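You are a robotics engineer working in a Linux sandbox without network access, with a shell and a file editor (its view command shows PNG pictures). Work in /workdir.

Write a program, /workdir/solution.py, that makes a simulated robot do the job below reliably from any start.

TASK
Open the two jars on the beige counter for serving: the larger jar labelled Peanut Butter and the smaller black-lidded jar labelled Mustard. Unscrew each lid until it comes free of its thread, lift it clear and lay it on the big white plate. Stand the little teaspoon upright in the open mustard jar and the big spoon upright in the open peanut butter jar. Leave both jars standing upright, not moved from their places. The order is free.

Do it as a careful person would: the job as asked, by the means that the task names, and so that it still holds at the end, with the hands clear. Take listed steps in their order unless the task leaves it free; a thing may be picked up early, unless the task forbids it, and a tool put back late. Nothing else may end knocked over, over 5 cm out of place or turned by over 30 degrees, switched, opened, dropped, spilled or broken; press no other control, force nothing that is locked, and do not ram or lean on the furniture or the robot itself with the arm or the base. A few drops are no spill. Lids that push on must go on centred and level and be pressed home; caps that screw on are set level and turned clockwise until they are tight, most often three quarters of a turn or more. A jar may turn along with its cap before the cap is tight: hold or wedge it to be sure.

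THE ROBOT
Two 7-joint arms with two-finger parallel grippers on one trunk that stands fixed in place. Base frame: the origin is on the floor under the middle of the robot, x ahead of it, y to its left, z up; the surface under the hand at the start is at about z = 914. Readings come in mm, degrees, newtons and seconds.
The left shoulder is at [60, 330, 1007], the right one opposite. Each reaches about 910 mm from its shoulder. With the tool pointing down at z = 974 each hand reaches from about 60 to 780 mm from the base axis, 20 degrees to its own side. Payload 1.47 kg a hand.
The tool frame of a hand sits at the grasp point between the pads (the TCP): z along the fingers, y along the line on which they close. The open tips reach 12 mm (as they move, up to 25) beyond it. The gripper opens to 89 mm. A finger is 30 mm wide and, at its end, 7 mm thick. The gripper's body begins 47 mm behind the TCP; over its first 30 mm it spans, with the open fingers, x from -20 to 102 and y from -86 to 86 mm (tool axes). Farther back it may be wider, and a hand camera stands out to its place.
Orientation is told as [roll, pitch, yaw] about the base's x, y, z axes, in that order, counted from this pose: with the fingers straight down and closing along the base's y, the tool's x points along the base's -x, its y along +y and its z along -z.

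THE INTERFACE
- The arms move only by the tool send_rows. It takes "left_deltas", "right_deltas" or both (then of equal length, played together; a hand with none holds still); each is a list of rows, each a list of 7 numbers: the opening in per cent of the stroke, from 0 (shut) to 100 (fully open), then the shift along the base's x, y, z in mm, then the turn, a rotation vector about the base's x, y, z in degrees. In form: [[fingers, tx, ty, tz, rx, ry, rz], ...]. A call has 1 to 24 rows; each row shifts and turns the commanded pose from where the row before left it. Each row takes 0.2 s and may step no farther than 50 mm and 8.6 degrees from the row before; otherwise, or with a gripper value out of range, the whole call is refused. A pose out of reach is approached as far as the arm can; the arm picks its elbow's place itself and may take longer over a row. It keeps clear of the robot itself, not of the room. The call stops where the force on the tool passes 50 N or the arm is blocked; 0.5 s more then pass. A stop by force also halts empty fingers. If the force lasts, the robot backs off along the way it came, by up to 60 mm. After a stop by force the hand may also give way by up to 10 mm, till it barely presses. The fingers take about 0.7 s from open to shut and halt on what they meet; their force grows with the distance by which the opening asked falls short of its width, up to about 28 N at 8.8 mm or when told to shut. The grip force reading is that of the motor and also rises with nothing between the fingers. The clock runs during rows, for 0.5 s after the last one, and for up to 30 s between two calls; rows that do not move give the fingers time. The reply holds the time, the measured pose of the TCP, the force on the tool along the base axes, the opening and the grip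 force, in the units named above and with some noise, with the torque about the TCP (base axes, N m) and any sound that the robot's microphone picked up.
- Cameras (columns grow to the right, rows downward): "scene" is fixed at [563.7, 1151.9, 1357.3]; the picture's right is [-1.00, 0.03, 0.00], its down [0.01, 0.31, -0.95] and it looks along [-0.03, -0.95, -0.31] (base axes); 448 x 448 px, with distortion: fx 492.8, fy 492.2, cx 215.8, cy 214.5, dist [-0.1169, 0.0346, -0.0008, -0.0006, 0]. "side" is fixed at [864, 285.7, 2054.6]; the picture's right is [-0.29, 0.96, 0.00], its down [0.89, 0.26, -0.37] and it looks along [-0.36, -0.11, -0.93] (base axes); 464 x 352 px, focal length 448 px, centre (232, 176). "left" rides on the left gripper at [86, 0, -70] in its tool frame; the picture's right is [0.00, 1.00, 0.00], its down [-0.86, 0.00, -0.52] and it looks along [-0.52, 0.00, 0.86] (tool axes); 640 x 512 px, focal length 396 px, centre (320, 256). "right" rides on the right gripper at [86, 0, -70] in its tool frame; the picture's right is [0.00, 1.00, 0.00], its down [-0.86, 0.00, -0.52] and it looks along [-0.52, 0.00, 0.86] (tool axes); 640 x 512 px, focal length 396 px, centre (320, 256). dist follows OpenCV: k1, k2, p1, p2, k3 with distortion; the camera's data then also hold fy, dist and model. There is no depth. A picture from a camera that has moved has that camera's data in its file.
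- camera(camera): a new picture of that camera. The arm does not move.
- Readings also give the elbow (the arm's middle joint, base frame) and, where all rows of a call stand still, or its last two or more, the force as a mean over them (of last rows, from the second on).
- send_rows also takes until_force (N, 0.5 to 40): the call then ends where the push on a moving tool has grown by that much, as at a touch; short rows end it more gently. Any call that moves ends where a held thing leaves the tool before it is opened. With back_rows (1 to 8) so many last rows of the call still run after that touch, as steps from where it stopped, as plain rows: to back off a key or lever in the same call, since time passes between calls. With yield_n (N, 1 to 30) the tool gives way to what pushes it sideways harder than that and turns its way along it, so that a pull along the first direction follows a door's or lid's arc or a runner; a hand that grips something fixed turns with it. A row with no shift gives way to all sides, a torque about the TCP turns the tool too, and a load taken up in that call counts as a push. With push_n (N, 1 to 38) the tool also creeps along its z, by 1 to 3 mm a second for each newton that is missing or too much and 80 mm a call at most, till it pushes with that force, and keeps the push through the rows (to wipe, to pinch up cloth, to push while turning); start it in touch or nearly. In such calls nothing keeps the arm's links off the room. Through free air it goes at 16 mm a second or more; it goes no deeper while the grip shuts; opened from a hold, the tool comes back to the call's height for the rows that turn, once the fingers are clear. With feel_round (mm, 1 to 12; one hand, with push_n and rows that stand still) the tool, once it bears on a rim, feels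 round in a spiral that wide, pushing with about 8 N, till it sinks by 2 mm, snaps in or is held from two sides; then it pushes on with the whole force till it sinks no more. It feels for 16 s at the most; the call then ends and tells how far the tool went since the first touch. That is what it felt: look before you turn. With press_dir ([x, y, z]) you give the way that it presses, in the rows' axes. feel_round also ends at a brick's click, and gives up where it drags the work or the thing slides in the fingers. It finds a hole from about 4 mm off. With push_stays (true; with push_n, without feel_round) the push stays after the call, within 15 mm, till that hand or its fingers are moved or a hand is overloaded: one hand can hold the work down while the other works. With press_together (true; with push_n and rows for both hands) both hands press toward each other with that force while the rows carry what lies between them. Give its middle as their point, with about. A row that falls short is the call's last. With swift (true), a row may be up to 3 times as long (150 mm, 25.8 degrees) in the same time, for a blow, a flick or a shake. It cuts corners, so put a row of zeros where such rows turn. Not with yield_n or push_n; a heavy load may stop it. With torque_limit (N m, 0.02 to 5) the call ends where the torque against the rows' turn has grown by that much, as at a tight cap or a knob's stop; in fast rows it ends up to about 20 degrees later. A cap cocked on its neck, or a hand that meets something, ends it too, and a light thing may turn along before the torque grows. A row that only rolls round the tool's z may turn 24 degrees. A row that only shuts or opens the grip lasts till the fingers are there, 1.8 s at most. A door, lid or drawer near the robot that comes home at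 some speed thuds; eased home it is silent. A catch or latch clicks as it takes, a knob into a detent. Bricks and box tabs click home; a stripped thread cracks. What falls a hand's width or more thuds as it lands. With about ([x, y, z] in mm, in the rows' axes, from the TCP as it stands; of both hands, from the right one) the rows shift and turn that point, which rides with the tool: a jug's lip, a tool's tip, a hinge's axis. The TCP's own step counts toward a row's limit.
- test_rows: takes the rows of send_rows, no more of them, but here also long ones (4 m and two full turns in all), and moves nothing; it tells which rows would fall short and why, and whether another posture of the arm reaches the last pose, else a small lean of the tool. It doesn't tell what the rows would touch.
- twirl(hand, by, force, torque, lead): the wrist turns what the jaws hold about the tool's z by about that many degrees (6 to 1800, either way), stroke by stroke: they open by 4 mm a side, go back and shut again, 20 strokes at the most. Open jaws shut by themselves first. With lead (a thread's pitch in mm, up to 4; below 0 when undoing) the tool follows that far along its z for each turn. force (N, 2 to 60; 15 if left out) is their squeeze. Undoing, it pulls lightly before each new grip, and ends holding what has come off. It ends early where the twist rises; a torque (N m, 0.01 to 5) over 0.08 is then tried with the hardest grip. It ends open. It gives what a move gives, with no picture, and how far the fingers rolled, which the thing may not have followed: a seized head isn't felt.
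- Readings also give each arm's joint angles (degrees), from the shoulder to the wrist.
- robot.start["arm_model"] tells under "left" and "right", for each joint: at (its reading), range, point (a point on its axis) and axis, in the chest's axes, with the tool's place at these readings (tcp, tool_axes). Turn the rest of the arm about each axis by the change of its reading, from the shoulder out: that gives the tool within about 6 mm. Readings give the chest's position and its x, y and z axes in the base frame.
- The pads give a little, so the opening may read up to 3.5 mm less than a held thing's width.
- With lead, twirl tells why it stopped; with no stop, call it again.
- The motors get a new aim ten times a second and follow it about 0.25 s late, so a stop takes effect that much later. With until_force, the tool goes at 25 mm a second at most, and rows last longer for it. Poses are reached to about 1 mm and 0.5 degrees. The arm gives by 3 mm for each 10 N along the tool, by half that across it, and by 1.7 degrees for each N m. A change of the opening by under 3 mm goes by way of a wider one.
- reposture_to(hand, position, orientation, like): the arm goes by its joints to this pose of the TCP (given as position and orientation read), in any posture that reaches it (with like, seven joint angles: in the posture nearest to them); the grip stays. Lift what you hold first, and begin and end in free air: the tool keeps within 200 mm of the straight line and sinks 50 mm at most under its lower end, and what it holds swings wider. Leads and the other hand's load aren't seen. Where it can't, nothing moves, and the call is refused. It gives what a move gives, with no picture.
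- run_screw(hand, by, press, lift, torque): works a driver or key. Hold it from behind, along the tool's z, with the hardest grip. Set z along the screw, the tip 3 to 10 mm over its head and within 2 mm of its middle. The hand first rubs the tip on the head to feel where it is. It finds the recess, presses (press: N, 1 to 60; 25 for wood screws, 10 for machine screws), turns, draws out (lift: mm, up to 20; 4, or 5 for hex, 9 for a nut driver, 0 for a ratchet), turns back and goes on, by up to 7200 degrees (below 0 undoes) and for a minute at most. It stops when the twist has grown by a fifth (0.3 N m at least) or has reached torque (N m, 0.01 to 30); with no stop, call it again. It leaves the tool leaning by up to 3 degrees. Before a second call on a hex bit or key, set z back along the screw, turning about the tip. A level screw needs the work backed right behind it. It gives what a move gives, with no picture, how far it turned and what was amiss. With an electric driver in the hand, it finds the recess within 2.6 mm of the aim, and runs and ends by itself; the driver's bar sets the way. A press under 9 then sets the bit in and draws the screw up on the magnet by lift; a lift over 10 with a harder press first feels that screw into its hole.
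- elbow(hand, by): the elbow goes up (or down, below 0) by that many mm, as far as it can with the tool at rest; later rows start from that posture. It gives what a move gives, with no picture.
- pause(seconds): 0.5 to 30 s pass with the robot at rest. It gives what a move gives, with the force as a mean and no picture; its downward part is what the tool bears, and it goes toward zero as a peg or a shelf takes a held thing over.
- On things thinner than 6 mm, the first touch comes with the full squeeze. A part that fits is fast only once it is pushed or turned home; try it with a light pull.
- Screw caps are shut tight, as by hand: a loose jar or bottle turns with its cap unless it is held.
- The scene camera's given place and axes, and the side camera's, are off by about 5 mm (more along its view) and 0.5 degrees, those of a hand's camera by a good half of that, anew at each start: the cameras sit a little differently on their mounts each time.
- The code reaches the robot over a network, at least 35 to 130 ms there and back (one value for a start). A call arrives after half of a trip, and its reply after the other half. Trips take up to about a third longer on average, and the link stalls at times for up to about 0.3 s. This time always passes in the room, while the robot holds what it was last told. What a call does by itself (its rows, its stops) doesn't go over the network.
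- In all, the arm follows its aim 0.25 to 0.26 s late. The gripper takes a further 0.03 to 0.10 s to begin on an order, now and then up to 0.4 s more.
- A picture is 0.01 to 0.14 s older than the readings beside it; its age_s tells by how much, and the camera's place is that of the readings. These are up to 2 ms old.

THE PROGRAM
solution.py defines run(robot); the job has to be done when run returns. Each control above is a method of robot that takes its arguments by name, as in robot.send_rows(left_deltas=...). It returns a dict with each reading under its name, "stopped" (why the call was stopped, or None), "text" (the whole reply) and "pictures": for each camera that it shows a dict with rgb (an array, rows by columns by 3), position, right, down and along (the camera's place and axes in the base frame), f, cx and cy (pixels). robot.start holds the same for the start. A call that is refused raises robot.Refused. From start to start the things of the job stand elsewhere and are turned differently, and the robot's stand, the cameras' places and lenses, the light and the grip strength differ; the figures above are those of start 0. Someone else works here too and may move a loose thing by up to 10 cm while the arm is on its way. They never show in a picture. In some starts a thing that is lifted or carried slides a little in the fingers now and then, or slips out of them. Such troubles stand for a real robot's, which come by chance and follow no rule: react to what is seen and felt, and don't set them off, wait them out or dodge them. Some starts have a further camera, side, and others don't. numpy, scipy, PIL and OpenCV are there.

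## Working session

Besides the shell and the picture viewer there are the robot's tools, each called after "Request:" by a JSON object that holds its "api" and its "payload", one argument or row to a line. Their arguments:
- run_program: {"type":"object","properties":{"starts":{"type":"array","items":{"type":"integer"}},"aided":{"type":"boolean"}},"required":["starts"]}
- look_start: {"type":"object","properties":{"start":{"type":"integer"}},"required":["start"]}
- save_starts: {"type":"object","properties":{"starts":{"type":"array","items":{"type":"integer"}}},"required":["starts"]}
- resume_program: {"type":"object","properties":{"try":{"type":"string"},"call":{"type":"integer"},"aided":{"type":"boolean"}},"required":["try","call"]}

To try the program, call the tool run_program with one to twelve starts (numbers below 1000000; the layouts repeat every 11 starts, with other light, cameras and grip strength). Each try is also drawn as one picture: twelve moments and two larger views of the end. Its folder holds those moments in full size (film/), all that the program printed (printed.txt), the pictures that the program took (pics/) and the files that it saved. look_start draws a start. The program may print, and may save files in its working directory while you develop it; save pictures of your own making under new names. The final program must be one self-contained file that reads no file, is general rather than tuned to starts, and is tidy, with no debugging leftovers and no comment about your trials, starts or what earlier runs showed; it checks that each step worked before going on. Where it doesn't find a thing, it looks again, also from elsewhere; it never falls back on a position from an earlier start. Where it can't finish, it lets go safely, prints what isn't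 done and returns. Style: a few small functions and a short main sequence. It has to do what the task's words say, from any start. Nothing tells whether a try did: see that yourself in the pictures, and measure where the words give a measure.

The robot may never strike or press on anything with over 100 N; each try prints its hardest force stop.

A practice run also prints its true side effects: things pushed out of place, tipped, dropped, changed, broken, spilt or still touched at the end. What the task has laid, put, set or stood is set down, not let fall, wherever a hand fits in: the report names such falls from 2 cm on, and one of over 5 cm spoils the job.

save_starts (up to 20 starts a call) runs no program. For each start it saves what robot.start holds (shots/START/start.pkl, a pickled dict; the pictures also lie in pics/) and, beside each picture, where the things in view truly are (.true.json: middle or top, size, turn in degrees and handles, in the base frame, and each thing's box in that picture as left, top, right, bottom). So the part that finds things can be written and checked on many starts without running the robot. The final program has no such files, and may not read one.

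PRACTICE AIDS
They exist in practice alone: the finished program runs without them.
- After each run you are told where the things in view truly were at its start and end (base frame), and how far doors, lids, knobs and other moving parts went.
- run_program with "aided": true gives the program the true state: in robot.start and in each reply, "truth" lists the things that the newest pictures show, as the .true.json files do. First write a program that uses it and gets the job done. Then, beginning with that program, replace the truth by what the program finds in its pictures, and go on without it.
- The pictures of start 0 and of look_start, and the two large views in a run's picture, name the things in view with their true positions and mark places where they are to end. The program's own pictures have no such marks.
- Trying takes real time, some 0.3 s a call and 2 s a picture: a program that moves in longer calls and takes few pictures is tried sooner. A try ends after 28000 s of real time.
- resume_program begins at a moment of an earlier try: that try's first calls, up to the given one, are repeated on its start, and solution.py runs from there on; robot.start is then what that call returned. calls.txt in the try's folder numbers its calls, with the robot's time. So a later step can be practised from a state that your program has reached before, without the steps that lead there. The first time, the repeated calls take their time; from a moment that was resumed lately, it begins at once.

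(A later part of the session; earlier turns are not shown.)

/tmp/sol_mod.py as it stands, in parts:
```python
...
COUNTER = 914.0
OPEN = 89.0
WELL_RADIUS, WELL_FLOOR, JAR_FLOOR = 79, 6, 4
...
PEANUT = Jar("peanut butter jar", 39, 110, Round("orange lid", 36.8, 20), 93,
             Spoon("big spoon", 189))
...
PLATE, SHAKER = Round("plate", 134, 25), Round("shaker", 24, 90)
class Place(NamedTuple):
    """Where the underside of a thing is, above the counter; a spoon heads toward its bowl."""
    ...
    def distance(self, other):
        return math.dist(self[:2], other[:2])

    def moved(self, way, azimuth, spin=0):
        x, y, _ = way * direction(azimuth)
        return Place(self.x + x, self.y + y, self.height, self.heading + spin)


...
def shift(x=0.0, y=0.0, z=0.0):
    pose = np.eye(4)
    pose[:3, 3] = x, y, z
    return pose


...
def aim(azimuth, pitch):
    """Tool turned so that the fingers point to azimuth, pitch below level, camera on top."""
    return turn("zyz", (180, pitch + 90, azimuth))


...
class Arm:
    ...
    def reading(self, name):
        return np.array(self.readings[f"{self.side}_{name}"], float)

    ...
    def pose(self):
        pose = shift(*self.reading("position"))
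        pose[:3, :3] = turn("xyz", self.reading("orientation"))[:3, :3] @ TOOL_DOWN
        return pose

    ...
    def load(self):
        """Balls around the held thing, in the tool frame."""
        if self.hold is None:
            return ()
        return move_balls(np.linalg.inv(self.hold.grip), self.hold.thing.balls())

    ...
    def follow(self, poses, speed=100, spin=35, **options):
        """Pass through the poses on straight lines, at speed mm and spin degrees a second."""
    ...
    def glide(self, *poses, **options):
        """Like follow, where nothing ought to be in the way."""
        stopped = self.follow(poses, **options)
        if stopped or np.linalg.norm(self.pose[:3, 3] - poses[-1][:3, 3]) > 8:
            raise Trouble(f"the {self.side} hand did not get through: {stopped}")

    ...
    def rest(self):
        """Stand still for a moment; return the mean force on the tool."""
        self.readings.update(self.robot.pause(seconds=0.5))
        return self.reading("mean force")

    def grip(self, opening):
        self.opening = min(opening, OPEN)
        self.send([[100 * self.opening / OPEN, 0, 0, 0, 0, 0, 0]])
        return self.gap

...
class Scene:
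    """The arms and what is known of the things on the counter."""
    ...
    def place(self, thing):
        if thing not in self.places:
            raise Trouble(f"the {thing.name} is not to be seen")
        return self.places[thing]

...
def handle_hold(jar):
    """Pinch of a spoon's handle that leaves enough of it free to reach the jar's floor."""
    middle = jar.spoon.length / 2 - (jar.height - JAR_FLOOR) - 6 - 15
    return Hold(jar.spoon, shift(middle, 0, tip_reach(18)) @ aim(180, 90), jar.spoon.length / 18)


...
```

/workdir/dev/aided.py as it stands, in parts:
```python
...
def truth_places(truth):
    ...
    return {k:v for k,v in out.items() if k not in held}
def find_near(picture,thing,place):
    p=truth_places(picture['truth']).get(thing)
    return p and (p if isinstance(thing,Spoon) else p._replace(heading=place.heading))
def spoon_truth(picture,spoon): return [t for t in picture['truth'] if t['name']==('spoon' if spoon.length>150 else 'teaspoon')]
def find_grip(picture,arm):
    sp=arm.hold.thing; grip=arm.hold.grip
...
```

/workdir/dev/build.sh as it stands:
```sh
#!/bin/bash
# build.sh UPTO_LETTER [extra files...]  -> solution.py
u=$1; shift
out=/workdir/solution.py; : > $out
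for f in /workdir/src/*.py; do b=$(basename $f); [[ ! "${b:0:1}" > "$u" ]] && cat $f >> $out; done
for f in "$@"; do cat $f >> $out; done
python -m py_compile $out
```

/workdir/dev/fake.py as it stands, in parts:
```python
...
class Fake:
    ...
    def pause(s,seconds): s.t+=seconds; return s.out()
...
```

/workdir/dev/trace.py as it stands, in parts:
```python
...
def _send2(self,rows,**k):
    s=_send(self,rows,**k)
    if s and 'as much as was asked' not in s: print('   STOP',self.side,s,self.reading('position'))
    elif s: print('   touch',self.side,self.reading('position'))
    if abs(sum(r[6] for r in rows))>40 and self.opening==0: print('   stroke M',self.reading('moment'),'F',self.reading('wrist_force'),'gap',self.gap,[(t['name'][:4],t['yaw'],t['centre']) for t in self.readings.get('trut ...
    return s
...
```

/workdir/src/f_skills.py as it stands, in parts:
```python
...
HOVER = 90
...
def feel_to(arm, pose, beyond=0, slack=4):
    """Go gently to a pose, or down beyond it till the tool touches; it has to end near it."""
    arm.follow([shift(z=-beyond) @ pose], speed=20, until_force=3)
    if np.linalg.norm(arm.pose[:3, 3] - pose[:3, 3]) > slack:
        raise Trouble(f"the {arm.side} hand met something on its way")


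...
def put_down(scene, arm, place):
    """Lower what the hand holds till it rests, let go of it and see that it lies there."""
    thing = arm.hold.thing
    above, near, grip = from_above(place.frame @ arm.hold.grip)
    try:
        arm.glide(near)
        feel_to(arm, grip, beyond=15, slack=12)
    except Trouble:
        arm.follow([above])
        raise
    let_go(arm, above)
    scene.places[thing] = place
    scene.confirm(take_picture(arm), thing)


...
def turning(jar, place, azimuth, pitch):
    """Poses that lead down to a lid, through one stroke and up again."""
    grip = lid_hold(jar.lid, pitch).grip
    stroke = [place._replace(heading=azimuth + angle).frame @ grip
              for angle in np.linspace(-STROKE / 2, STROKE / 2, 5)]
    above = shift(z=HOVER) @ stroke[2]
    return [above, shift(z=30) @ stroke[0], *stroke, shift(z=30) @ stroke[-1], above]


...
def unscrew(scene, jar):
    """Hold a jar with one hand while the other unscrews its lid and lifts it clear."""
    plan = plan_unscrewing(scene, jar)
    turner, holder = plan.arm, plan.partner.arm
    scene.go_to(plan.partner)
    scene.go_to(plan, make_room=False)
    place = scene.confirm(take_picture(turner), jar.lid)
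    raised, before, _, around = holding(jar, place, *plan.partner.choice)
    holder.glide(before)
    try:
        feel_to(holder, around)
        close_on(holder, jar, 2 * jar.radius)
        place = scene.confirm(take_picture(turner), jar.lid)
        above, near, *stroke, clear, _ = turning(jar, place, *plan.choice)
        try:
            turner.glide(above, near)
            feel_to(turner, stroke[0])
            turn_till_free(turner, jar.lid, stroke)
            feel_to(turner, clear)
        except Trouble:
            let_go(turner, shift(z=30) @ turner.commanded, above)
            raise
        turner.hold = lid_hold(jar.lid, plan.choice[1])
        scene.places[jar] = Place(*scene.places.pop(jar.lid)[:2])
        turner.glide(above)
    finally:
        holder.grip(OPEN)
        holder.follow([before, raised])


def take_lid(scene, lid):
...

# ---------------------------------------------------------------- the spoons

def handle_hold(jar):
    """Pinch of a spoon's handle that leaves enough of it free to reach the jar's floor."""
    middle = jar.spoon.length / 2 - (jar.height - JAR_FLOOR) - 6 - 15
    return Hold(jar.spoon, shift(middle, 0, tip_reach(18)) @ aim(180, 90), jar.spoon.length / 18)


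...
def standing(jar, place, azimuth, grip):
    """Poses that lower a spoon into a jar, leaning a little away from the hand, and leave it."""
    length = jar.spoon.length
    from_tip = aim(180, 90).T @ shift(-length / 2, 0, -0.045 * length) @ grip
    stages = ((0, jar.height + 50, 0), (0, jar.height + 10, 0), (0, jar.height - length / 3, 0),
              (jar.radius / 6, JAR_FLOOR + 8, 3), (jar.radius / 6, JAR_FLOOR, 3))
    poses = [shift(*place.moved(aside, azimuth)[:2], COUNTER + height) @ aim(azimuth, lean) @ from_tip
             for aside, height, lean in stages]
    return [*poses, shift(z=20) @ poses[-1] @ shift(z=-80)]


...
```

Request:
{"api": "resume_program", "payload": {
  "try": "017_start2",
  "call": 169,
  "aided": true
}}

```text
start 2: the program ran to its end; ended at 298 s after 15 calls; force stops 0; side effects: none; picture: runs/018_start2/film.png
truly, at the start (base frame, mm): peanut butter jar middle [351.0, -162.0, 969.0], turned 34.0 degrees; dinner plate middle [751.0, 63.0, 926.0], turned 77.0 degrees; mustard jar middle [392.0, -295.0, 957.0], turned 21.0 degrees; teaspoon middle [630.0, -485.0, 921.0], turned 171.0 degrees; spoon middle [536.0, 195.0, 923.0], turned 104.0 degrees; lid middle [351.0, -162.0, 1017.0], turned 34.0 degrees; lid middle [392.0, -295.0, 997.0], turned 21.0 degrees
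truly, at the end (base frame, mm): peanut butter jar middle [351.0, -163.0, 969.0], turned 35.0 degrees; dinner plate middle [751.0, 63.0, 926.0], turned 77.0 degrees; mustard jar middle [391.0, -293.0, 957.0], turned 20.0 degrees; teaspoon middle [378.0, -285.0, 987.0], turned -36.0 degrees; spoon middle [340.0, -173.0, 1000.0], turned 44.0 degrees; salt shaker middle [750.0, -353.0, 958.0], turned -90.0 degrees; lid middle [750.0, 16.0, 927.0], turned -39.0 degrees
truly, parts that move: towel drawer slides from 0 (shut) to 380 (open) mm: 0 at the start, 0 to 0 on the way, 0 at the end; utensil drawer slides from 0 (shut) to 380 (open) mm: 0 at the start, 0 to 0 on the way, 0 at the end
[{'name': 'spoon', 'centre': [343.0, -170.0, 1021.0], 'size': [189.0, 39.0, 18.0], 'yaw': 43.0, 'tilt': 87, 'foot_top_z': [926.0, 1116.0], 'handles': [[342.0, -171.0, 1047.0]]}]
[[-3.8000e-02 -7.0800e-01 -7.0500e-01  3.5370e+02]
 [-3.6000e-02  7.0600e-01 -7.0700e-01 -1.5960e+02]
 [ 9.9900e-01 -1.0000e-03 -5.2000e-02  1.0548e+03]
 [ 0.0000e+00  0.0000e+00  0.0000e+00  1.0000e+00]]
low 283.7 [ 353.7 -159.6 1054.8] [ 0.  -0.1 -1. ] 10.8 [([351.0, -163.0, 969.0], 0, 35.0), ([343.0, -170.0, 1021.0], 87, 43.0)]
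   touch left [ 354.3 -158.7 1046.1]
touch 285.1 [ 354.3 -158.7 1046.1] [0.9 0.1 0.5] 10.8 [([351.0, -163.0, 969.0], 0, 35.0), ([344.0, -169.0, 1012.0], 87, 46.0)]
rest 286.2 [ 354.3 -158.8 1046.2] [ 0.3 -0.4  0.1] 10.8 [([351.0, -163.0, 969.0], 0, 35.0), ([344.0, -169.0, 1012.0], 87, 46.0)]
open 287.2 [ 354.3 -158.8 1046.2] [1.1 0.2 0.7] 17.0 [([351.0, -163.0, 969.0], 0, 35.0), ([340.0, -173.0, 1000.0], 62, 44.0)]
wait 288.4 [ 354.3 -158.8 1046.2] [ 0.4 -0.2 -0.6] 17.0 [([351.0, -163.0, 969.0], 0, 35.0), ([340.0, -173.0, 1000.0], 62, 44.0)]
wait 289.4 [ 354.3 -158.8 1046.2] [-0.9  0.   0. ] 17.0 [([351.0, -163.0, 969.0], 0, 35.0), ([340.0, -173.0, 1000.0], 62, 44.0)]
wait 290.5 [ 354.3 -158.8 1046.2] [-0.5  0.5  0.9] 17.0 [([351.0, -163.0, 969.0], 0, 35.0), ([340.0, -173.0, 1000.0], 62, 44.0)]
wait 291.6 [ 354.3 -158.8 1046.2] [-0.6  0.  -0.6] 17.0 [([351.0, -163.0, 969.0], 0, 35.0), ([340.0, -173.0, 1000.0], 62, 44.0)]
wait 292.7 [ 354.3 -158.8 1046.2] [1.  0.1 0.2] 17.0 [([351.0, -163.0, 969.0], 0, 35.0), ([340.0, -173.0, 1000.0], 62, 44.0)]
wait 293.8 [ 354.3 -158.8 1046.2] [0.7 0.9 0.5] 17.0 [([351.0, -163.0, 969.0], 0, 35.0), ([340.0, -173.0, 1000.0], 62, 44.0)]
open2 294.8 [ 354.3 -158.8 1046.2] [ 0.6  0.5 -0.4] 30.7 [([351.0, -163.0, 969.0], 0, 35.0), ([340.0, -173.0, 1000.0], 62, 44.0)]
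wait 295.9 [ 354.3 -158.8 1046.2] [0.7 0.7 0.3] 30.7 [([351.0, -163.0, 969.0], 0, 35.0), ([340.0, -173.0, 1000.0], 62, 44.0)]
wait 296.9 [ 354.3 -158.8 1046.2] [ 0.   0.9 -0.1] 30.7 [([351.0, -163.0, 969.0], 0, 35.0), ([340.0, -173.0, 1000.0], 62, 44.0)]
wait 298.0 [ 354.3 -158.8 1046.2] [ 0.3 -0.2 -0.8] 30.7 [([351.0, -163.0, 969.0], 0, 35.0), ([340.0, -173.0, 1000.0], 62, 44.0)]
```

```bash
cd /workdir; cat > dev/e2.py <<'E'
def run(robot):
    scene=Scene(robot); arm=scene.arms[0]; arm.opening=0
    def show(tag):
        t=[t for t in arm.readings['truth'] if t['name'] in('spoon','peanut butter jar')]
        print(tag,arm.readings['time'],arm.pose[:3,3].round(1),arm.reading('wrist_force'),arm.gap,[(x['centre'],x['tilt'],x['yaw']) for x in t])
    robot.camera(camera='left'); arm.rest()
    aside,lean=PARAM
    jar=PEANUT; place=Place(351.3,-162.6); az=225; length=189
    from_tip = aim(180, 90).T @ shift(-length / 2-1.5, 0, -0.045 * length) @ handle_hold(jar).grip
    P=lambda h:shift(*place.moved(aside, az)[:2], COUNTER + h) @ aim(az, lean) @ from_tip
    arm.follow([P(10)],speed=15,spin=8); show('low')
    arm.follow([P(-6)],speed=10,until_force=2); show('touch')
    arm.rest(); show('rest')
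    arm.grip(arm.gap+6); show('open')
    for i in range(2): arm.rest(); show('wait')
    arm.grip(arm.gap+14); show('open2')
    arm.follow([shift(z=20)@arm.pose@shift(z=-80)]); show('away')
    for i in range(2): robot.pause(seconds=5); arm.rest(); show('wait')
E
echo "PARAM=(15,8)" > /tmp/p.py; dev/build.sh g dev/st0.py dev/aided.py dev/trace.py dev/e2.py /tmp/p.py
```

```text
(no output)
```

Request:
{"api": "resume_program", "payload": {
  "try": "017_start2",
  "call": 169,
  "aided": true
}}

```text
start 2: the program ran to its end; ended at 308 s after 14 calls; force stops 0; side effects: none; picture: runs/019_start2/film.png
truly, at the start (base frame, mm): peanut butter jar middle [351.0, -162.0, 969.0], turned 34.0 degrees; dinner plate middle [751.0, 63.0, 926.0], turned 77.0 degrees; mustard jar middle [392.0, -295.0, 957.0], turned 21.0 degrees; teaspoon middle [630.0, -485.0, 921.0], turned 171.0 degrees; spoon middle [536.0, 195.0, 923.0], turned 104.0 degrees; lid middle [351.0, -162.0, 1017.0], turned 34.0 degrees; lid middle [392.0, -295.0, 997.0], turned 21.0 degrees
truly, at the end (base frame, mm): peanut butter jar middle [351.0, -163.0, 969.0], turned 35.0 degrees; dinner plate middle [751.0, 63.0, 926.0], turned 77.0 degrees; mustard jar middle [391.0, -293.0, 957.0], turned 20.0 degrees; teaspoon middle [378.0, -285.0, 987.0], turned -36.0 degrees; spoon middle [331.0, -183.0, 1011.0], turned 47.0 degrees; salt shaker middle [750.0, -353.0, 958.0], turned -90.0 degrees; lid middle [750.0, 16.0, 927.0], turned -39.0 degrees
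low 285.6 [ 340.2 -174.  1054. ] [ 1.   0.1 -0.1] 10.8 [([351.0, -163.0, 969.0], 0, 35.0), ([332.0, -182.0, 1019.0], 82, 47.0)]
   touch left [ 340.3 -174.  1046.5]
touch 287.4 [ 340.3 -174.  1046.5] [-0.1  0.7  0.4] 10.8 [([351.0, -163.0, 969.0], 0, 35.0), ([332.0, -182.0, 1011.0], 82, 47.0)]
rest 288.5 [ 340.3 -174.  1046.5] [ 0.8 -1.1 -0.3] 10.8 [([351.0, -163.0, 969.0], 0, 35.0), ([332.0, -182.0, 1011.0], 82, 47.0)]
open 289.7 [ 340.4 -173.9 1046.3] [-0.1  0.3  0.7] 16.9 [([351.0, -163.0, 969.0], 0, 35.0), ([331.0, -183.0, 1011.0], 82, 47.0)]
wait 290.8 [ 340.4 -173.9 1046.3] [-0.5 -0.4  0. ] 16.9 [([351.0, -163.0, 969.0], 0, 35.0), ([331.0, -183.0, 1011.0], 82, 47.0)]
wait 291.9 [ 340.4 -173.9 1046.3] [0.4 0.5 0.3] 16.9 [([351.0, -163.0, 969.0], 0, 35.0), ([331.0, -183.0, 1011.0], 82, 47.0)]
open2 292.9 [ 340.4 -173.9 1046.3] [ 0.3 -0.1  0.8] 30.8 [([351.0, -163.0, 969.0], 0, 35.0), ([331.0, -183.0, 1011.0], 82, 47.0)]
away 294.5 [ 396.7 -117.5 1076.9] [ 0.1 -0.4  0.4] 30.8 [([351.0, -163.0, 969.0], 0, 35.0), ([331.0, -183.0, 1011.0], 82, 47.0)]
wait 301.2 [ 396.3 -117.7 1076.9] [ 0.   0.  -0.8] 30.8 [([351.0, -163.0, 969.0], 0, 35.0), ([331.0, -183.0, 1011.0], 82, 47.0)]
wait 307.8 [ 396.3 -117.7 1076.9] [ 0.8 -0.3 -0.4] 30.8 [([351.0, -163.0, 969.0], 0, 35.0), ([331.0, -183.0, 1011.0], 82, 47.0)]
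```

```bash
cd /workdir; sed -i 's/place=Place(351.3,-162.6)/place=Place(351.3,-162.6).moved(SIDE,315)/' dev/e2.py; echo "PARAM=(12,7); SIDE=3" > /tmp/p.py; dev/build.sh g dev/st0.py dev/aided.py dev/trace.py dev/e2.py /tmp/p.py
```

```text
(no output)
```

Request:
{"api": "resume_program", "payload": {
  "try": "017_start2",
  "call": 169,
  "aided": true
}}

```text
start 2: the program ran to its end; ended at 307 s after 14 calls; force stops 0; side effects: none; picture: runs/020_start2/film.png
truly, at the start (base frame, mm): peanut butter jar middle [351.0, -162.0, 969.0], turned 34.0 degrees; dinner plate middle [751.0, 63.0, 926.0], turned 77.0 degrees; mustard jar middle [392.0, -295.0, 957.0], turned 21.0 degrees; teaspoon middle [630.0, -485.0, 921.0], turned 171.0 degrees; spoon middle [536.0, 195.0, 923.0], turned 104.0 degrees; lid middle [351.0, -162.0, 1017.0], turned 34.0 degrees; lid middle [392.0, -295.0, 997.0], turned 21.0 degrees
truly, at the end (base frame, mm): peanut butter jar middle [351.0, -163.0, 969.0], turned 35.0 degrees; dinner plate middle [751.0, 63.0, 926.0], turned 77.0 degrees; mustard jar middle [391.0, -293.0, 957.0], turned 20.0 degrees; teaspoon middle [378.0, -285.0, 987.0], turned -36.0 degrees; spoon middle [333.0, -184.0, 1011.0], turned 43.0 degrees; salt shaker middle [750.0, -353.0, 958.0], turned -90.0 degrees; lid middle [750.0, 16.0, 927.0], turned -39.0 degrees
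low 285.4 [ 346.4 -172.5 1054.2] [1.  0.1 0. ] 10.8 [([351.0, -163.0, 969.0], 0, 35.0), ([338.0, -181.0, 1019.0], 83, 43.0)]
   touch left [ 345.6 -172.2 1046.6]
touch 287.2 [ 345.6 -172.2 1046.6] [0.  0.8 0.3] 10.8 [([351.0, -163.0, 969.0], 0, 35.0), ([337.0, -181.0, 1012.0], 83, 43.0)]
rest 288.3 [ 345.6 -172.2 1046.6] [ 0.8 -1.  -0.4] 10.8 [([351.0, -163.0, 969.0], 0, 35.0), ([337.0, -181.0, 1012.0], 83, 43.0)]
open 289.3 [ 345.6 -172.2 1046.6] [-0.1  0.3  0.7] 16.9 [([351.0, -163.0, 969.0], 0, 35.0), ([333.0, -184.0, 1011.0], 80, 43.0)]
wait 290.4 [ 345.6 -172.2 1046.6] [-0.6  0.9 -0.9] 16.9 [([351.0, -163.0, 969.0], 0, 35.0), ([333.0, -184.0, 1011.0], 80, 43.0)]
wait 291.5 [ 345.6 -172.2 1046.6] [-0.3 -1.   0.3] 16.9 [([351.0, -163.0, 969.0], 0, 35.0), ([333.0, -184.0, 1011.0], 80, 43.0)]
open2 292.4 [ 345.7 -172.2 1046.6] [ 0.4 -0.5 -0.3] 30.9 [([351.0, -163.0, 969.0], 0, 35.0), ([333.0, -184.0, 1011.0], 80, 43.0)]
away 294.0 [ 401.6 -116.3 1075.7] [-0.7 -1.1  0.4] 30.9 [([351.0, -163.0, 969.0], 0, 35.0), ([333.0, -184.0, 1011.0], 80, 43.0)]
wait 300.7 [ 401.8 -116.4 1075.6] [-0.2 -0.7 -0.3] 30.9 [([351.0, -163.0, 969.0], 0, 35.0), ([333.0, -184.0, 1011.0], 80, 43.0)]
wait 307.4 [ 401.8 -116.4 1075.6] [0.2 0.1 0. ] 30.9 [([351.0, -163.0, 969.0], 0, 35.0), ([333.0, -184.0, 1011.0], 80, 43.0)]
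```

```bash
cd /workdir; python - <<'E'
p='src/f_skills.py'; s=open(p).read()
s=s.replace('''    above = shift(z=HOVER) @ stroke[2]
    return [above, shift(z=30) @ stroke[0], *stroke, shift(z=30) @ stroke[-1], above]
''','''    return [shift(z=HOVER) @ stroke[2], shift(z=30) @ stroke[0], *stroke, shift(z=30) @ stroke[-1]]
''')
s=s.replace("above, near, *stroke, clear, _ = turning","above, near, *stroke, clear = turning")
s=s.replace('''        scene.places[jar] = Place(*scene.places.pop(jar.lid)[:2])
        turner.glide(above)
    finally:
        holder.grip(OPEN)
        holder.follow([before, raised])
''','''        scene.places[jar] = Place(*scene.places.pop(jar.lid)[:2])
        feel_to(holder, around, beyond=5)
    finally:
        holder.grip(OPEN)
        holder.follow([before, raised])
    turner.glide(above)
''')
s=s.replace("- (jar.height - JAR_FLOOR) - 6 - 15","- (jar.height - JAR_FLOOR) - 10 - 15")
s=s.replace('''    """Poses that lower a spoon into a jar, leaning a little away from the hand, and leave it."""
    length = jar.spoon.length
''','''    """Poses that lower a spoon into a jar, lean it on the far side of the rim and leave it."""
    length = jar.spoon.length
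    foot = jar.lid.radius - 7.5 - (jar.height - JAR_FLOOR) * math.tan(math.radians(LEAN))
''').replace('''(jar.radius / 6, JAR_FLOOR + 8, 3), (jar.radius / 6, JAR_FLOOR, 3))''','''(foot, JAR_FLOOR + 8, LEAN), (foot, JAR_FLOOR, LEAN))''')
s=s.replace('''# ---------------------------------------------------------------- the spoons

''','''# ---------------------------------------------------------------- the spoons

LEAN = 8


''')
s=s.replace('''        feel_to(arm, grip, beyond=15, slack=12)
''','''        feel_to(arm, grip, beyond=15, slack=25)
        if arm.pose[2, 3] > grip[2, 3] + 4:
            arm.follow([grip], speed=15, until_force=7)
''')
open(p,'w').write(s)
p='dev/trace.py'; s=open(p).read()
s=s.replace("    if abs(sum(r[6] for r in rows))>40 and self.opening==0: print(","    if abs(sum(r[6] for r in rows))>40 and self.opening==0 and np.abs(self.reading('moment')).max()>.25: print(")
s=s.replace("    elif s: print('   touch',self.side,self.reading('position'))\n","")
open(p,'w').write(s)
p='dev/aided.py'; s=open(p).read()
s=s.replace('''def find_near(picture,thing,place):
    p=truth_places(picture['truth']).get(thing)
''','''def find_near(picture,thing,place):
    p=truth_places(picture['truth']).get(thing)
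    if thing==PLATE: print('   lids',[(t['centre'],t['tilt']) for t in picture['truth'] if t['name']=='lid' and t['centre'][2]>1000])
    if p and p.distance(place)>3: print('   MOVED',thing.name,place,p)
''')
open(p,'w').write(s)
E
dev/build.sh g dev/st0.py dev/aided.py dev/trace.py; export OMP_NUM_THREADS=1; (python dev/fake.py 0 2 4 6 8 10 > /tmp/f1.txt 2>&1 & sleep 2; python dev/fake.py 1 3 5 7 9 > /tmp/f4.txt 2>&1; wait); cat /tmp/f1.txt /tmp/f4.txt | cut -c1-300
```

```text
seed 0 lids [True, True] spoons 2 time 208 calls 124 cpu 21 armroom 13 limit 20  aside 0 shift 0 {}
seed 2 lids [True, True] spoons 2 time 211 calls 124 cpu 18 armroom 15 limit 20  aside 0 shift 0 {}
seed 4 lids [True, True] spoons 2 time 218 calls 126 cpu 17 armroom 11 limit 16  aside 0 shift 0 {}
seed 6 lids [True, True] spoons 2 time 230 calls 135 cpu 25 armroom 15 limit 12  aside 0 shift 0 {}
seed 8 lids [True, True] spoons 2 time 219 calls 130 cpu 19 armroom 13 limit 25  aside 0 shift 0 {}
seed 10 lids [True, True] spoons 2 time 223 calls 138 cpu 19 armroom 13 limit 17  aside 0 shift 1 {}
seed 1 lids [True, True] spoons 2 time 240 calls 142 cpu 21 armroom 11 limit 19  aside 0 shift 1 {}
seed 3 lids [True, True] spoons 2 time 214 calls 126 cpu 17 armroom 11 limit 12  aside 0 shift 0 {}
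seed 5 lids [True, True] spoons 2 time 243 calls 144 cpu 31 armroom 13 limit 14  aside 0 shift 1 {}
seed 7 lids [True, True] spoons 2 time 229 calls 138 cpu 23 armroom 15 limit 12  aside 0 shift 1 {}
seed 9 lids [True, True] spoons 2 time 222 calls 131 cpu 20 armroom 15 limit 16  aside 0 shift 0 {}
```

Request:
{"api": "run_program", "payload": {
  "starts": [4,12,3,5,7,10],
  "aided": true
}}

```text
start 4: the program ran to its end; ended at 328 s after 199 calls; force stops 0; side effects: none; picture: runs/021_start4/film.png
truly, at the start (base frame, mm): peanut butter jar middle [564.0, 266.0, 969.0], turned -27.0 degrees; dinner plate middle [879.0, 240.0, 926.0], turned 161.0 degrees; mustard jar middle [533.0, 101.0, 957.0], turned -16.0 degrees; teaspoon middle [573.0, -97.0, 921.0], turned 12.0 degrees; spoon middle [521.0, 456.0, 923.0], turned -90.0 degrees; lid middle [533.0, 101.0, 997.0], turned -16.0 degrees; lid middle [564.0, 266.0, 1017.0], turned -27.0 degrees
truly, at the end (base frame, mm): peanut butter jar middle [567.0, 265.0, 969.0], turned -27.0 degrees; dinner plate middle [879.0, 240.0, 926.0], turned 161.0 degrees; mustard jar middle [534.0, 100.0, 957.0], turned -15.0 degrees; teaspoon middle [548.0, 103.0, 985.0], turned -165.0 degrees; spoon middle [595.0, 266.0, 1011.0], turned -175.0 degrees
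truly, parts that move: utensil drawer slides from 0 (shut) to 380 (open) mm: 0 at the start, 0 to 0 on the way, 0 at the end; cutlery drawer slides from 0 (shut) to 380 (open) mm: 0 at the start, 0 to 0 on the way, 0 at the end
[17] recover  ->  cpu 0.9 
[17] plan_unscrewing mustard jar -> <left [270, 45] merit -32.2><right [90, 24] merit -14.0> cpu 5.6 
[100] unscrew mustard jar ->  cpu 6.1 
   lids [([900.0, 282.0, 1020.0], 0), ([564.0, 266.0, 1017.0], 0)]
[114] put_down left [900.0, 283.0, 6.0, 15.0] ->  cpu 0.1 z 1036.7 gap 88.9
[114] lay_lid left ->  cpu 0.4 z 1036.7 gap 88.9
[114] plan_unscrewing peanut butter jar -> <left [285, 45] merit -45.1><right [110, 24] merit -25.1> cpu 4.1 
[197] unscrew  peanut butter jar !! Trouble('the right hand met something on its way')
Trouble: the right hand met something on its way.
[212] recover  ->  cpu 0.9 
   lids [([848.0, 226.0, 1019.0], 0)]
[223] put_down left [846.0, 225.0, 6.0, 30.0] ->  cpu 0.1 z 1034.1 gap 87.3
[223] lay_lid left ->  cpu 0.4 z 1034.1 gap 87.3
[244] pick_up <left [573.0, -97.0, 0.0, 12.0] merit -3.1> hold teaspoon ->  cpu 0.3 
   REFUSED left [  30.   41.   25.   50.  -16.   91. -119.] [  68.  -16.  -17.  135. -106.   73.  122.] it found no way there; nothing moved
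   in hand off [ 0.5  0.3 -0.1] tilt 90
   stands [([548.0, 103.0, 985.0], 76)]
[274] stand_spoon mustard jar left ->  cpu 0.5 z 1057.8 gap 88.5
   swing off left [-38.   2.  19. 104.  -1.  74.  71.] [ 22.   0. -22.  -0.   1.   0.  -1.]
[290] pick_up <left [521.0, 456.0, 0.0, -90.0] merit -1.7> hold big spoon ->  cpu 0.7 
   REFUSED left [-11. -26. -13. 126.   2.  22.  13.] [ 19. -20.   2. 151.  30. -45. -22.] it found no way there; nothing moved
   in hand off [-0.8 -0.6  0.7] tilt 90
   stands [([595.0, 266.0, 1011.0], 80)]
[317] stand_spoon peanut butter jar left ->  cpu 0.7 z 1080.4 gap 88.4
   swing off left [ -9. -54.  32. 160.  35. -10.  -8.] [ 14.  11.  -2. -10.  49. -12. -50.]

start 12: the program ran to its end; ended at 382 s after 229 calls; force stops 0; side effects: none; picture: runs/021_start12/film.png
truly, at the start (base frame, mm): peanut butter jar middle [651.0, 298.0, 969.0], turned 156.0 degrees; dinner plate middle [689.0, 30.0, 926.0], turned -110.0 degrees; mustard jar middle [423.0, -221.0, 957.0], turned 7.0 degrees; teaspoon middle [565.0, -275.0, 921.0], turned 46.0 degrees; spoon middle [801.0, 497.0, 923.0], turned -90.0 degrees; lid middle [423.0, -221.0, 997.0], turned 6.0 degrees; lid middle [651.0, 298.0, 1017.0], turned 156.0 degrees
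truly, at the end (base frame, mm): peanut butter jar middle [651.0, 298.0, 969.0], turned 157.0 degrees; dinner plate middle [689.0, 30.0, 926.0], turned -109.0 degrees; mustard jar middle [422.0, -220.0, 957.0], turned 8.0 degrees; teaspoon middle [414.0, -212.0, 985.0], turned -71.0 degrees; spoon middle [679.0, 297.0, 1011.0], turned -173.0 degrees
truly, parts that move: towel drawer slides from 0 (shut) to 380 (open) mm: 0 at the start, 0 to 0 on the way, 0 at the end
[17] recover  ->  cpu 0.9 
[17] plan_unscrewing mustard jar -> <left [285, 60] merit -26.4><right [100, 16] merit -16.6> cpu 6.8 
[104] unscrew mustard jar ->  cpu 7.2 
   lids [([686.0, -17.0, 1017.0], 0), ([651.0, 298.0, 1017.0], 0)]
[115] put_down left [686.0, -17.0, 6.0, 330.0] ->  cpu 0.1 z 1037.8 gap 88.3
[115] lay_lid left ->  cpu 0.4 z 1037.8 gap 88.3
[115] plan_unscrewing peanut butter jar -> <left [75, 105] merit -29.5><right [70, 16] merit -14.3> cpu 5.1 
[203] unscrew peanut butter jar ->  cpu 5.8 
   lids [([685.0, 65.0, 1019.0], 0)]
[220] put_down left [685.0, 66.0, 6.0, 105.0] ->  cpu 0.1 z 1034.2 gap 87.4
[220] lay_lid left ->  cpu 0.5 z 1034.2 gap 87.4
[236] pick_up <right [565.0, -275.0, 0.0, 46.0] merit -2.7> hold teaspoon ->  cpu 0.2 
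   in hand off [0.3 3.1 4.9] tilt 100
   stands [([414.0, -212.0, 985.0], 103)]
[264] stand_spoon mustard jar right ->  cpu 1.0 z 1057.3 gap 88.7
[283] pick_up  <left [801.0, 497.0, 0.0, -90.0] merit -19.1><left [695.0, 480.0, 0.0, -45.0] merit -10.3> hold big spoon !! Trouble('the left hand has no proper hold of the big spoon')
[283] shift_spoon  peanut butter jar  !! Trouble('the left hand has no proper hold of the big spoon')
Trouble: the left hand has no proper hold of the big spoon.
[301] recover  ->  cpu 0.6 
[318] pick_up <left [703.0, 510.0, 0.0, -79.0] merit -9.1><left [630.0, 480.0, 0.0, -79.0] merit -5.2> hold big spoon ->  cpu 0.1 
[328] put_down left [630.0, 480.0, 0.0, -79.0] ->  cpu 0.1 z 1030.1 gap 88.7
[328] shift_spoon peanut butter jar ->  cpu 0.9 
[342] pick_up <left [629.0, 481.0, 0.0, -78.0] merit -0.8> hold big spoon ->  cpu 0.1 
   REFUSED left [-17.  12.  -6.  91.   4.  40.  28.] [  6.  -5.   1. 138.  11. -43.  -8.] it found no way there; nothing moved
   in hand off [-0.5 -0.1  0.3] tilt 91
   stands [([679.0, 297.0, 1011.0], 82)]
[372] stand_spoon peanut butter jar left ->  cpu 0.7 z 1081.7 gap 88.8

start 3: the program ran to its end; ended at 422 s after 233 calls; force stops 0; side effects: none; picture: runs/021_start3/film.png
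truly, at the start (base frame, mm): peanut butter jar middle [547.0, 302.0, 969.0], turned -29.0 degrees; dinner plate middle [797.0, 179.0, 926.0], turned 81.0 degrees; mustard jar middle [642.0, -176.0, 957.0], turned -12.0 degrees; teaspoon middle [419.0, -318.0, 921.0], turned 35.0 degrees; spoon middle [517.0, 549.0, 923.0], turned 10.0 degrees; lid middle [642.0, -176.0, 997.0], turned -12.0 degrees; lid middle [547.0, 302.0, 1017.0], turned -29.0 degrees
truly, at the end (base frame, mm): peanut butter jar middle [549.0, 298.0, 969.0], turned -30.0 degrees; dinner plate middle [798.0, 180.0, 926.0], turned 81.0 degrees; mustard jar middle [640.0, -174.0, 957.0], turned -11.0 degrees; teaspoon middle [653.0, -173.0, 986.0], turned -122.0 degrees; spoon middle [574.0, 283.0, 1011.0], turned 153.0 degrees
truly, parts that move: utensil drawer slides from 0 (shut) to 380 (open) mm: 0 at the start, 0 to 0 on the way, 0 at the end; towel drawer slides from 0 (shut) to 380 (open) mm: 0 at the start, 0 to 0 on the way, 0 at the end
[19] recover  ->  cpu 0.9 
[19] plan_unscrewing mustard jar -> <left [300, 45] merit -38.2><right [100, 16] merit -16.4> cpu 4.5 
[120] unscrew mustard jar ->  cpu 5.0 
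   lids [([838.0, 200.0, 1018.0], 0), ([547.0, 302.0, 1017.0], 0)]
[132] put_down left [840.0, 199.0, 6.0, 315.0] ->  cpu 0.1 z 1039.8 gap 88.7
[132] lay_lid left ->  cpu 0.4 z 1039.8 gap 88.7
[132] plan_unscrewing peanut butter jar -> <left [90, 105] merit -17.3><right [100, 10] merit -9.3> cpu 4.8 
[217] unscrew  peanut butter jar !! Trouble('the left hand met something on its way')
Trouble: the left hand met something on its way.
[234] recover  ->  cpu 0.9 
[234] plan_unscrewing peanut butter jar -> <left [30, 105] merit -18.0><right [20, 10] merit -10.1> cpu 4.4 
   MOVED orange lid Place(x=551.0, y=300.0, height=93, heading=0.0) Place(x=553.0, y=297.0, height=93, heading=0.0)
[290] unscrew peanut butter jar ->  cpu 6.3 
   lids [([763.0, 187.0, 1026.0], 14)]
[312] put_down left [762.0, 187.0, 6.0, 195.0] ->  cpu 0.1 z 1033.1 gap 87.0
[312] lay_lid left ->  cpu 0.6 z 1033.1 gap 87.0
[328] pick_up <right [419.0, -318.0, 0.0, 35.0] merit -2.8> hold teaspoon ->  cpu 0.1 
   swing off right [ 11.  -3.   5. 140.   2. -47.  -1.] [113. -54. -77.  -6.  29. -18. -77.]
   in hand off [-0.4  2.5 -0.8] tilt 100
   stands [([653.0, -173.0, 986.0], 98)]
[360] stand_spoon mustard jar right ->  cpu 0.6 z 1058.9 gap 88.9
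   swing off left [-14.   0.   1. 103.  38.  77.   1.] [ 18.   0. -18.  -0.  -0.   0.   0.]
   swing off left [-31.  -1.   4. 108.   0.  73. 163.] [ 26.   0. -25.  -0.  -1.  -0.   0.]
[380] pick_up <left [517.0, 549.0, 0.0, 10.0] merit -5.8> hold big spoon ->  cpu 0.2 
   REFUSED left [ -3.  -5. -23. 122. -35.   6. 104.] [ -4.  -9. -21. 137. -69. -62.  45.] it found no way there; nothing moved
   MOVED peanut butter jar Place(x=553.0, y=297.0, height=0.0, heading=0.0) Place(x=549.0, y=298.0, height=0.0, heading=0.0)
   in hand off [ 0.3 -0.6  0.8] tilt 90
   stands [([574.0, 283.0, 1011.0], 82)]
[410] stand_spoon peanut butter jar left ->  cpu 0.7 z 1081.3 gap 88.7

start 5: the program ran to its end; ended at 412 s after 260 calls; force stops 0; side effects: none; picture: runs/021_start5/film.png
truly, at the start (base frame, mm): peanut butter jar middle [531.0, 279.0, 969.0], turned 26.0 degrees; dinner plate middle [629.0, 58.0, 926.0], turned 178.0 degrees; mustard jar middle [455.0, -295.0, 957.0], turned -136.0 degrees; teaspoon middle [618.0, -211.0, 921.0], turned 37.0 degrees; spoon middle [772.0, 266.0, 923.0], turned -168.0 degrees; lid middle [455.0, -295.0, 997.0], turned -136.0 degrees; lid middle [531.0, 279.0, 1017.0], turned 26.0 degrees
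truly, at the end (base frame, mm): peanut butter jar middle [530.0, 279.0, 969.0], turned 26.0 degrees; dinner plate middle [629.0, 58.0, 926.0], turned 178.0 degrees; mustard jar middle [454.0, -295.0, 957.0], turned -136.0 degrees; teaspoon middle [519.0, -449.0, 922.0], turned 94.0 degrees; spoon middle [544.0, 254.0, 1011.0], turned 122.0 degrees
truly, parts that move: cutlery drawer slides from 0 (shut) to 380 (open) mm: 0 at the start, 0 to 0 on the way, 0 at the end
[17] recover  ->  cpu 0.9 
[17] plan_unscrewing mustard jar -> <right [345, 105] merit -26.5><left [340, 16] merit -15.9> cpu 8.3 
   stroke M [-0.28 -0.03 -0.03] F [-0.9  0.4 -0.4] gap 50.3 [('must', -136.0, [454.0, -295.0, 957.0]), ('lid', -16.0, [454.0, -295.0, 998.0])]
[104] unscrew mustard jar ->  cpu 8.9 
   lids [([619.0, 104.0, 1018.0], 0), ([531.0, 279.0, 1017.0], 0)]
[125] put_down right [619.0, 105.0, 6.0, 240.0] ->  cpu 0.1 z 1036.0 gap 89.1
[125] lay_lid right ->  cpu 1.0 z 1036.0 gap 89.1
[125] plan_unscrewing peanut butter jar -> <left [0, 105] merit -16.6><right [350, 10] merit -9.7> cpu 6.9 
   stroke M [-0.47 -0.26 -0.08] F [ 0.6 -1.1  3.4] gap 72.7 [('pean', 26.0, [531.0, 280.0, 969.0]), ('lid', 86.0, [531.0, 279.0, 1018.0])]
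[209] unscrew peanut butter jar ->  cpu 7.7 
   lids [([614.0, 24.0, 1021.0], 0)]
[236] put_down left [615.0, 25.0, 6.0, 60.0] ->  cpu 0.1 z 1031.7 gap 87.4
[236] lay_lid left ->  cpu 5.7 z 1031.7 gap 87.4
[253] pick_up <right [618.0, -211.0, 0.0, 37.0] merit -14.3> hold teaspoon ->  cpu 0.2 
[256] stand_spoon  mustard jar right !! Trouble('the right arm was stopped: stopped (right hand): the held thing left the tool; the commanded pose is now the measured one')
Trouble: the right arm was stopped: stopped (right hand): the held thing left the tool; the commanded pose is now the measured one.
[274] recover  ->  cpu 0.6 
Trouble: the teaspoon is not to be seen.
[291] recover  ->  cpu 0.5 
Trouble: the teaspoon is not to be seen.
[306] recover  ->  cpu 0.6 
Trouble: the teaspoon is not to be seen.
[321] recover  ->  cpu 0.6 
Trouble: the teaspoon is not to be seen.
[336] recover  ->  cpu 0.6 
[352] pick_up <left [772.0, 266.0, 0.0, -168.0] merit -12.2><left [630.0, 420.0, 0.0, -168.0] merit -9.1> hold big spoon ->  cpu 0.1 
[363] put_down left [630.0, 420.0, 0.0, -168.0] ->  cpu 0.1 z 1031.6 gap 89.0
[363] shift_spoon peanut butter jar ->  cpu 0.9 
[377] pick_up <left [631.0, 420.0, 0.0, -168.0] merit -1.1> hold big spoon ->  cpu 0.2 
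   swing off right [  66.   -2.    0.  119. -110.   39.  122.] [-16.  -0.  16.  -0.   1.  -0.  -0.]
   in hand off [-0.5  0.5  1.4] tilt 90
   stands [([544.0, 254.0, 1011.0], 82)]
[405] stand_spoon peanut butter jar left ->  cpu 0.7 z 1080.3 gap 88.4

start 7: the program ran to its end; ended at 329 s after 198 calls; force stops 0; side effects: none; picture: runs/021_start7/film.png
truly, at the start (base frame, mm): peanut butter jar middle [399.0, 120.0, 969.0], turned 19.0 degrees; dinner plate middle [759.0, 125.0, 926.0], turned 85.0 degrees; mustard jar middle [385.0, -58.0, 957.0], turned 2.0 degrees; teaspoon middle [572.0, -247.0, 921.0], turned -25.0 degrees; spoon middle [788.0, 434.0, 923.0], turned 14.0 degrees; lid middle [385.0, -58.0, 997.0], turned 2.0 degrees; lid middle [399.0, 120.0, 1017.0], turned 19.0 degrees
truly, at the end (base frame, mm): peanut butter jar middle [398.0, 121.0, 969.0], turned 24.0 degrees; dinner plate middle [759.0, 125.0, 926.0], turned 85.0 degrees; mustard jar middle [384.0, -57.0, 957.0], turned 2.0 degrees; teaspoon middle [374.0, -49.0, 986.0], turned 8.0 degrees; spoon middle [378.0, 101.0, 1011.0], turned 44.0 degrees
[16] recover  ->  cpu 0.9 
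[16] plan_unscrewing mustard jar -> <left [300, 60] merit -26.9><right [120, 16] merit -16.6> cpu 6.2 
[97] unscrew mustard jar ->  cpu 6.7 
   lids [([784.0, 163.0, 1017.0], 1), ([399.0, 120.0, 1017.0], 0)]
[111] put_down left [786.0, 164.0, 6.0, 345.0] ->  cpu 0.1 z 1038.3 gap 88.9
[111] lay_lid left ->  cpu 0.5 z 1038.3 gap 88.9
[111] plan_unscrewing peanut butter jar -> <left [15, 105] merit -19.3><right [10, 10] merit -12.0> cpu 6.2 
[199] unscrew peanut butter jar ->  cpu 9.8 
   lids [([725.0, 116.0, 1020.0], 0)]
[213] put_down left [724.0, 116.0, 6.0, 210.0] ->  cpu 0.1 z 1032.3 gap 87.6
[213] lay_lid left ->  cpu 0.4 z 1032.3 gap 87.6
[232] pick_up <right [572.0, -247.0, 0.0, -25.0] merit -3.9> hold teaspoon ->  cpu 0.7 
   in hand off [-0.2  2.4 -1.7] tilt 100
   stands [([374.0, -49.0, 986.0], 103)]
[256] stand_spoon mustard jar right ->  cpu 1.0 z 1057.3 gap 88.9
[273] pick_up <left [788.0, 434.0, 0.0, 14.0] merit -14.6><left [695.0, 420.0, 0.0, 59.0] merit -8.8> hold big spoon ->  cpu 0.1 
[284] put_down left [695.0, 420.0, 0.0, 59.0] ->  cpu 0.1 z 1032.8 gap 88.7
[284] shift_spoon peanut butter jar ->  cpu 1.0 
[300] pick_up <left [695.0, 420.0, 0.0, 59.0] merit -3.1> hold big spoon ->  cpu 0.1 
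   in hand off [0.5 0.  1. ] tilt 90
   stands [([378.0, 101.0, 1011.0], 81)]
[324] stand_spoon peanut butter jar left ->  cpu 0.7 z 1081.7 gap 88.5

start 10: the program ran to its end; ended at 320 s after 201 calls; force stops 0; side effects: none; picture: runs/021_start10/film.png
truly, at the start (base frame, mm): peanut butter jar middle [486.0, 204.0, 969.0], turned -17.0 degrees; dinner plate middle [807.0, -20.0, 926.0], turned -90.0 degrees; mustard jar middle [367.0, -151.0, 957.0], turned -129.0 degrees; teaspoon middle [732.0, -381.0, 921.0], turned 168.0 degrees; spoon middle [640.0, 327.0, 923.0], turned 54.0 degrees; lid middle [367.0, -151.0, 997.0], turned -129.0 degrees; lid middle [486.0, 204.0, 1017.0], turned -17.0 degrees
truly, at the end (base frame, mm): peanut butter jar middle [485.0, 204.0, 969.0], turned -17.0 degrees; dinner plate middle [808.0, -23.0, 926.0], turned -91.0 degrees; mustard jar middle [367.0, -156.0, 957.0], turned -129.0 degrees; teaspoon middle [376.0, -161.0, 985.0], turned 180.0 degrees; spoon middle [499.0, 179.0, 1011.0], turned 120.0 degrees
[17] recover  ->  cpu 0.9 
[17] plan_unscrewing mustard jar -> <right [90, 45] merit -29.4><left [270, 24] merit -14.2> cpu 5.6 
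[100] unscrew mustard jar ->  cpu 6.3 
   lids [([836.0, -57.0, 1020.0], 4), ([486.0, 204.0, 1017.0], 0)]
   MOVED black lid Place(x=np.float64(838.171386705852), y=np.float64(-55.8412423171161), height=6, heading=30) Place(x=837.0, y=-60.0, height=6, heading=0.0)
[113] put_down right [838.0, -56.0, 6.0, 30.0] ->  cpu 0.1 z 1037.9 gap 88.6
[113] lay_lid right ->  cpu 0.4 z 1037.9 gap 88.6
[113] plan_unscrewing peanut butter jar -> <right [75, 60] merit -19.8><left [260, 10] merit -9.4> cpu 4.8 
[193] unscrew peanut butter jar ->  cpu 5.3 
   lids [([772.0, -14.0, 1020.0], 1)]
   MOVED plate Place(x=807.0, y=-20.0, height=0.0, heading=0.0) Place(x=808.0, y=-23.0, height=0.0, heading=0.0)
[205] put_down right [772.0, -17.0, 6.0, 0.0] ->  cpu 0.1 z 1033.9 gap 86.3
[205] lay_lid right ->  cpu 0.4 z 1033.9 gap 86.3
[220] pick_up <right [732.0, -381.0, 0.0, 168.0] merit -8.6><right [630.0, -360.0, 0.0, 168.0] merit -5.8> hold teaspoon ->  cpu 0.2 
[231] put_down right [630.0, -360.0, 0.0, 168.0] ->  cpu 0.1 z 1031.5 gap 88.7
[231] shift_spoon mustard jar ->  cpu 1.8 
[244] pick_up <right [630.0, -360.0, 0.0, 168.0] merit -1.1> hold teaspoon ->  cpu 0.2 
   in hand off [-0.1  0.1  0.6] tilt 90
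   stands [([376.0, -161.0, 985.0], 99)]
[270] stand_spoon mustard jar right ->  cpu 0.9 z 1058.6 gap 88.7
[287] pick_up <left [640.0, 327.0, 0.0, 54.0] merit -5.7> hold big spoon ->  cpu 0.2 
   in hand off [ 0.4 -0.2  0.6] tilt 90
   stands [([499.0, 179.0, 1011.0], 82)]
[313] stand_spoon peanut butter jar left ->  cpu 0.6 z 1079.7 gap 88.8
```

```bash
cd /workdir; python - <<'E'
import pickle,cv2,numpy as np
ims=[]
for s in (4,12,3,5,7,10):
    L=pickle.load(open(f'runs/021_start{s}/log.pkl','rb'))['log']
    for i,p in enumerate(L):
        h=[(k,v[0]) for k,v in p['holds'].items() if v and 'spoon' in v[0]]
        if h and p['by'][0]=='stand_spoon':
            print(s,i,h,p['readings'][h[0][0]+'_finger_gap'])
            im=cv2.imdecode(p['png'],1)[...,::-1][:400,120:520].copy(); cv2.putText(im,f'{s} {i}',(3,14),0,.5,(0,255,0),1); ims.append(im)
    if s==5: print([t for t in L[20]['truth'] if 'spoon' in t['name']],[t for t in L[18]['truth'] if 'spoon' in t['name']])
while len(ims)%4: ims.append(ims[0]*0)
cv2.imwrite('/tmp/m.png',np.vstack([np.hstack(ims[i:i+4]) for i in range(0,len(ims),4)]))
E
awk '$2>195 && $2<220' runs/021_start3/calls.txt
```

```text
4 17 [('left', 'teaspoon')] 8.6
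4 20 [('left', 'big spoon')] 11.1
12 13 [('right', 'teaspoon')] 2.3
12 23 [('left', 'big spoon')] 10.9
3 19 [('right', 'teaspoon')] 2.8
3 22 [('left', 'big spoon')] 11.1
5 36 [('left', 'big spoon')] 11.2
[{'name': 'teaspoon', 'centre': [519.0, -449.0, 922.0], 'size': [140.0, 29.0, 14.0], 'yaw': 94.0, 'tilt': 176, 'foot_top_z': [911.0, 933.0], 'handles': [[520.0, -469.0, 923.0]]}, {'name': 'spoon', 'centre': [772.0, 266.0, 923.0], 'size': [189.0, 39.0, 18.0], 'yaw': -168.0, 'tilt': 0, 'foot_top_z': [914.0, 932.0], 'handles': [[798.0, 271.0, 922.0]]}] [{'name': 'teaspoon', 'centre': [519.0, -449.0, 922.0], 'size': [140.0, 29.0, 14.0], 'yaw': 94.0, 'tilt': 176, 'foot_top_z': [911.0, 933.0], 'handles': [[520.0, -469.0, 923.0]]}, {'name': 'spoon', 'centre': [772.0, 266.0, 923.0], 'size': [189.0, 39.0, 18.0], 'yaw': -168.0, 'tilt': 0, 'foot_top_z': [914.0, 932.0], 'handles': [[798.0, 271.0, 922.0]]}]
7 13 [('right', 'teaspoon')] 3.1
7 18 [('left', 'big spoon')] 11.3
10 15 [('right', 'teaspoon')] 8.7
10 18 [('left', 'big spoon')] 11.3
106 195.9 s send_rows
107 197.4 s send_rows
108 198.2 s send_rows
109 199.7 s send_rows
110 202.1 s send_rows
111 203.8 s send_rows
112 206.9 s send_rows
113 208.5 s send_rows
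114 210.0 s send_rows
115 211.0 s send_rows
116 213.0 s send_rows
117 213.8 s send_rows
118 214.9 s send_rows
119 216.9 s send_rows
120 217.7 s send_rows
121 218.5 s send_rows
```

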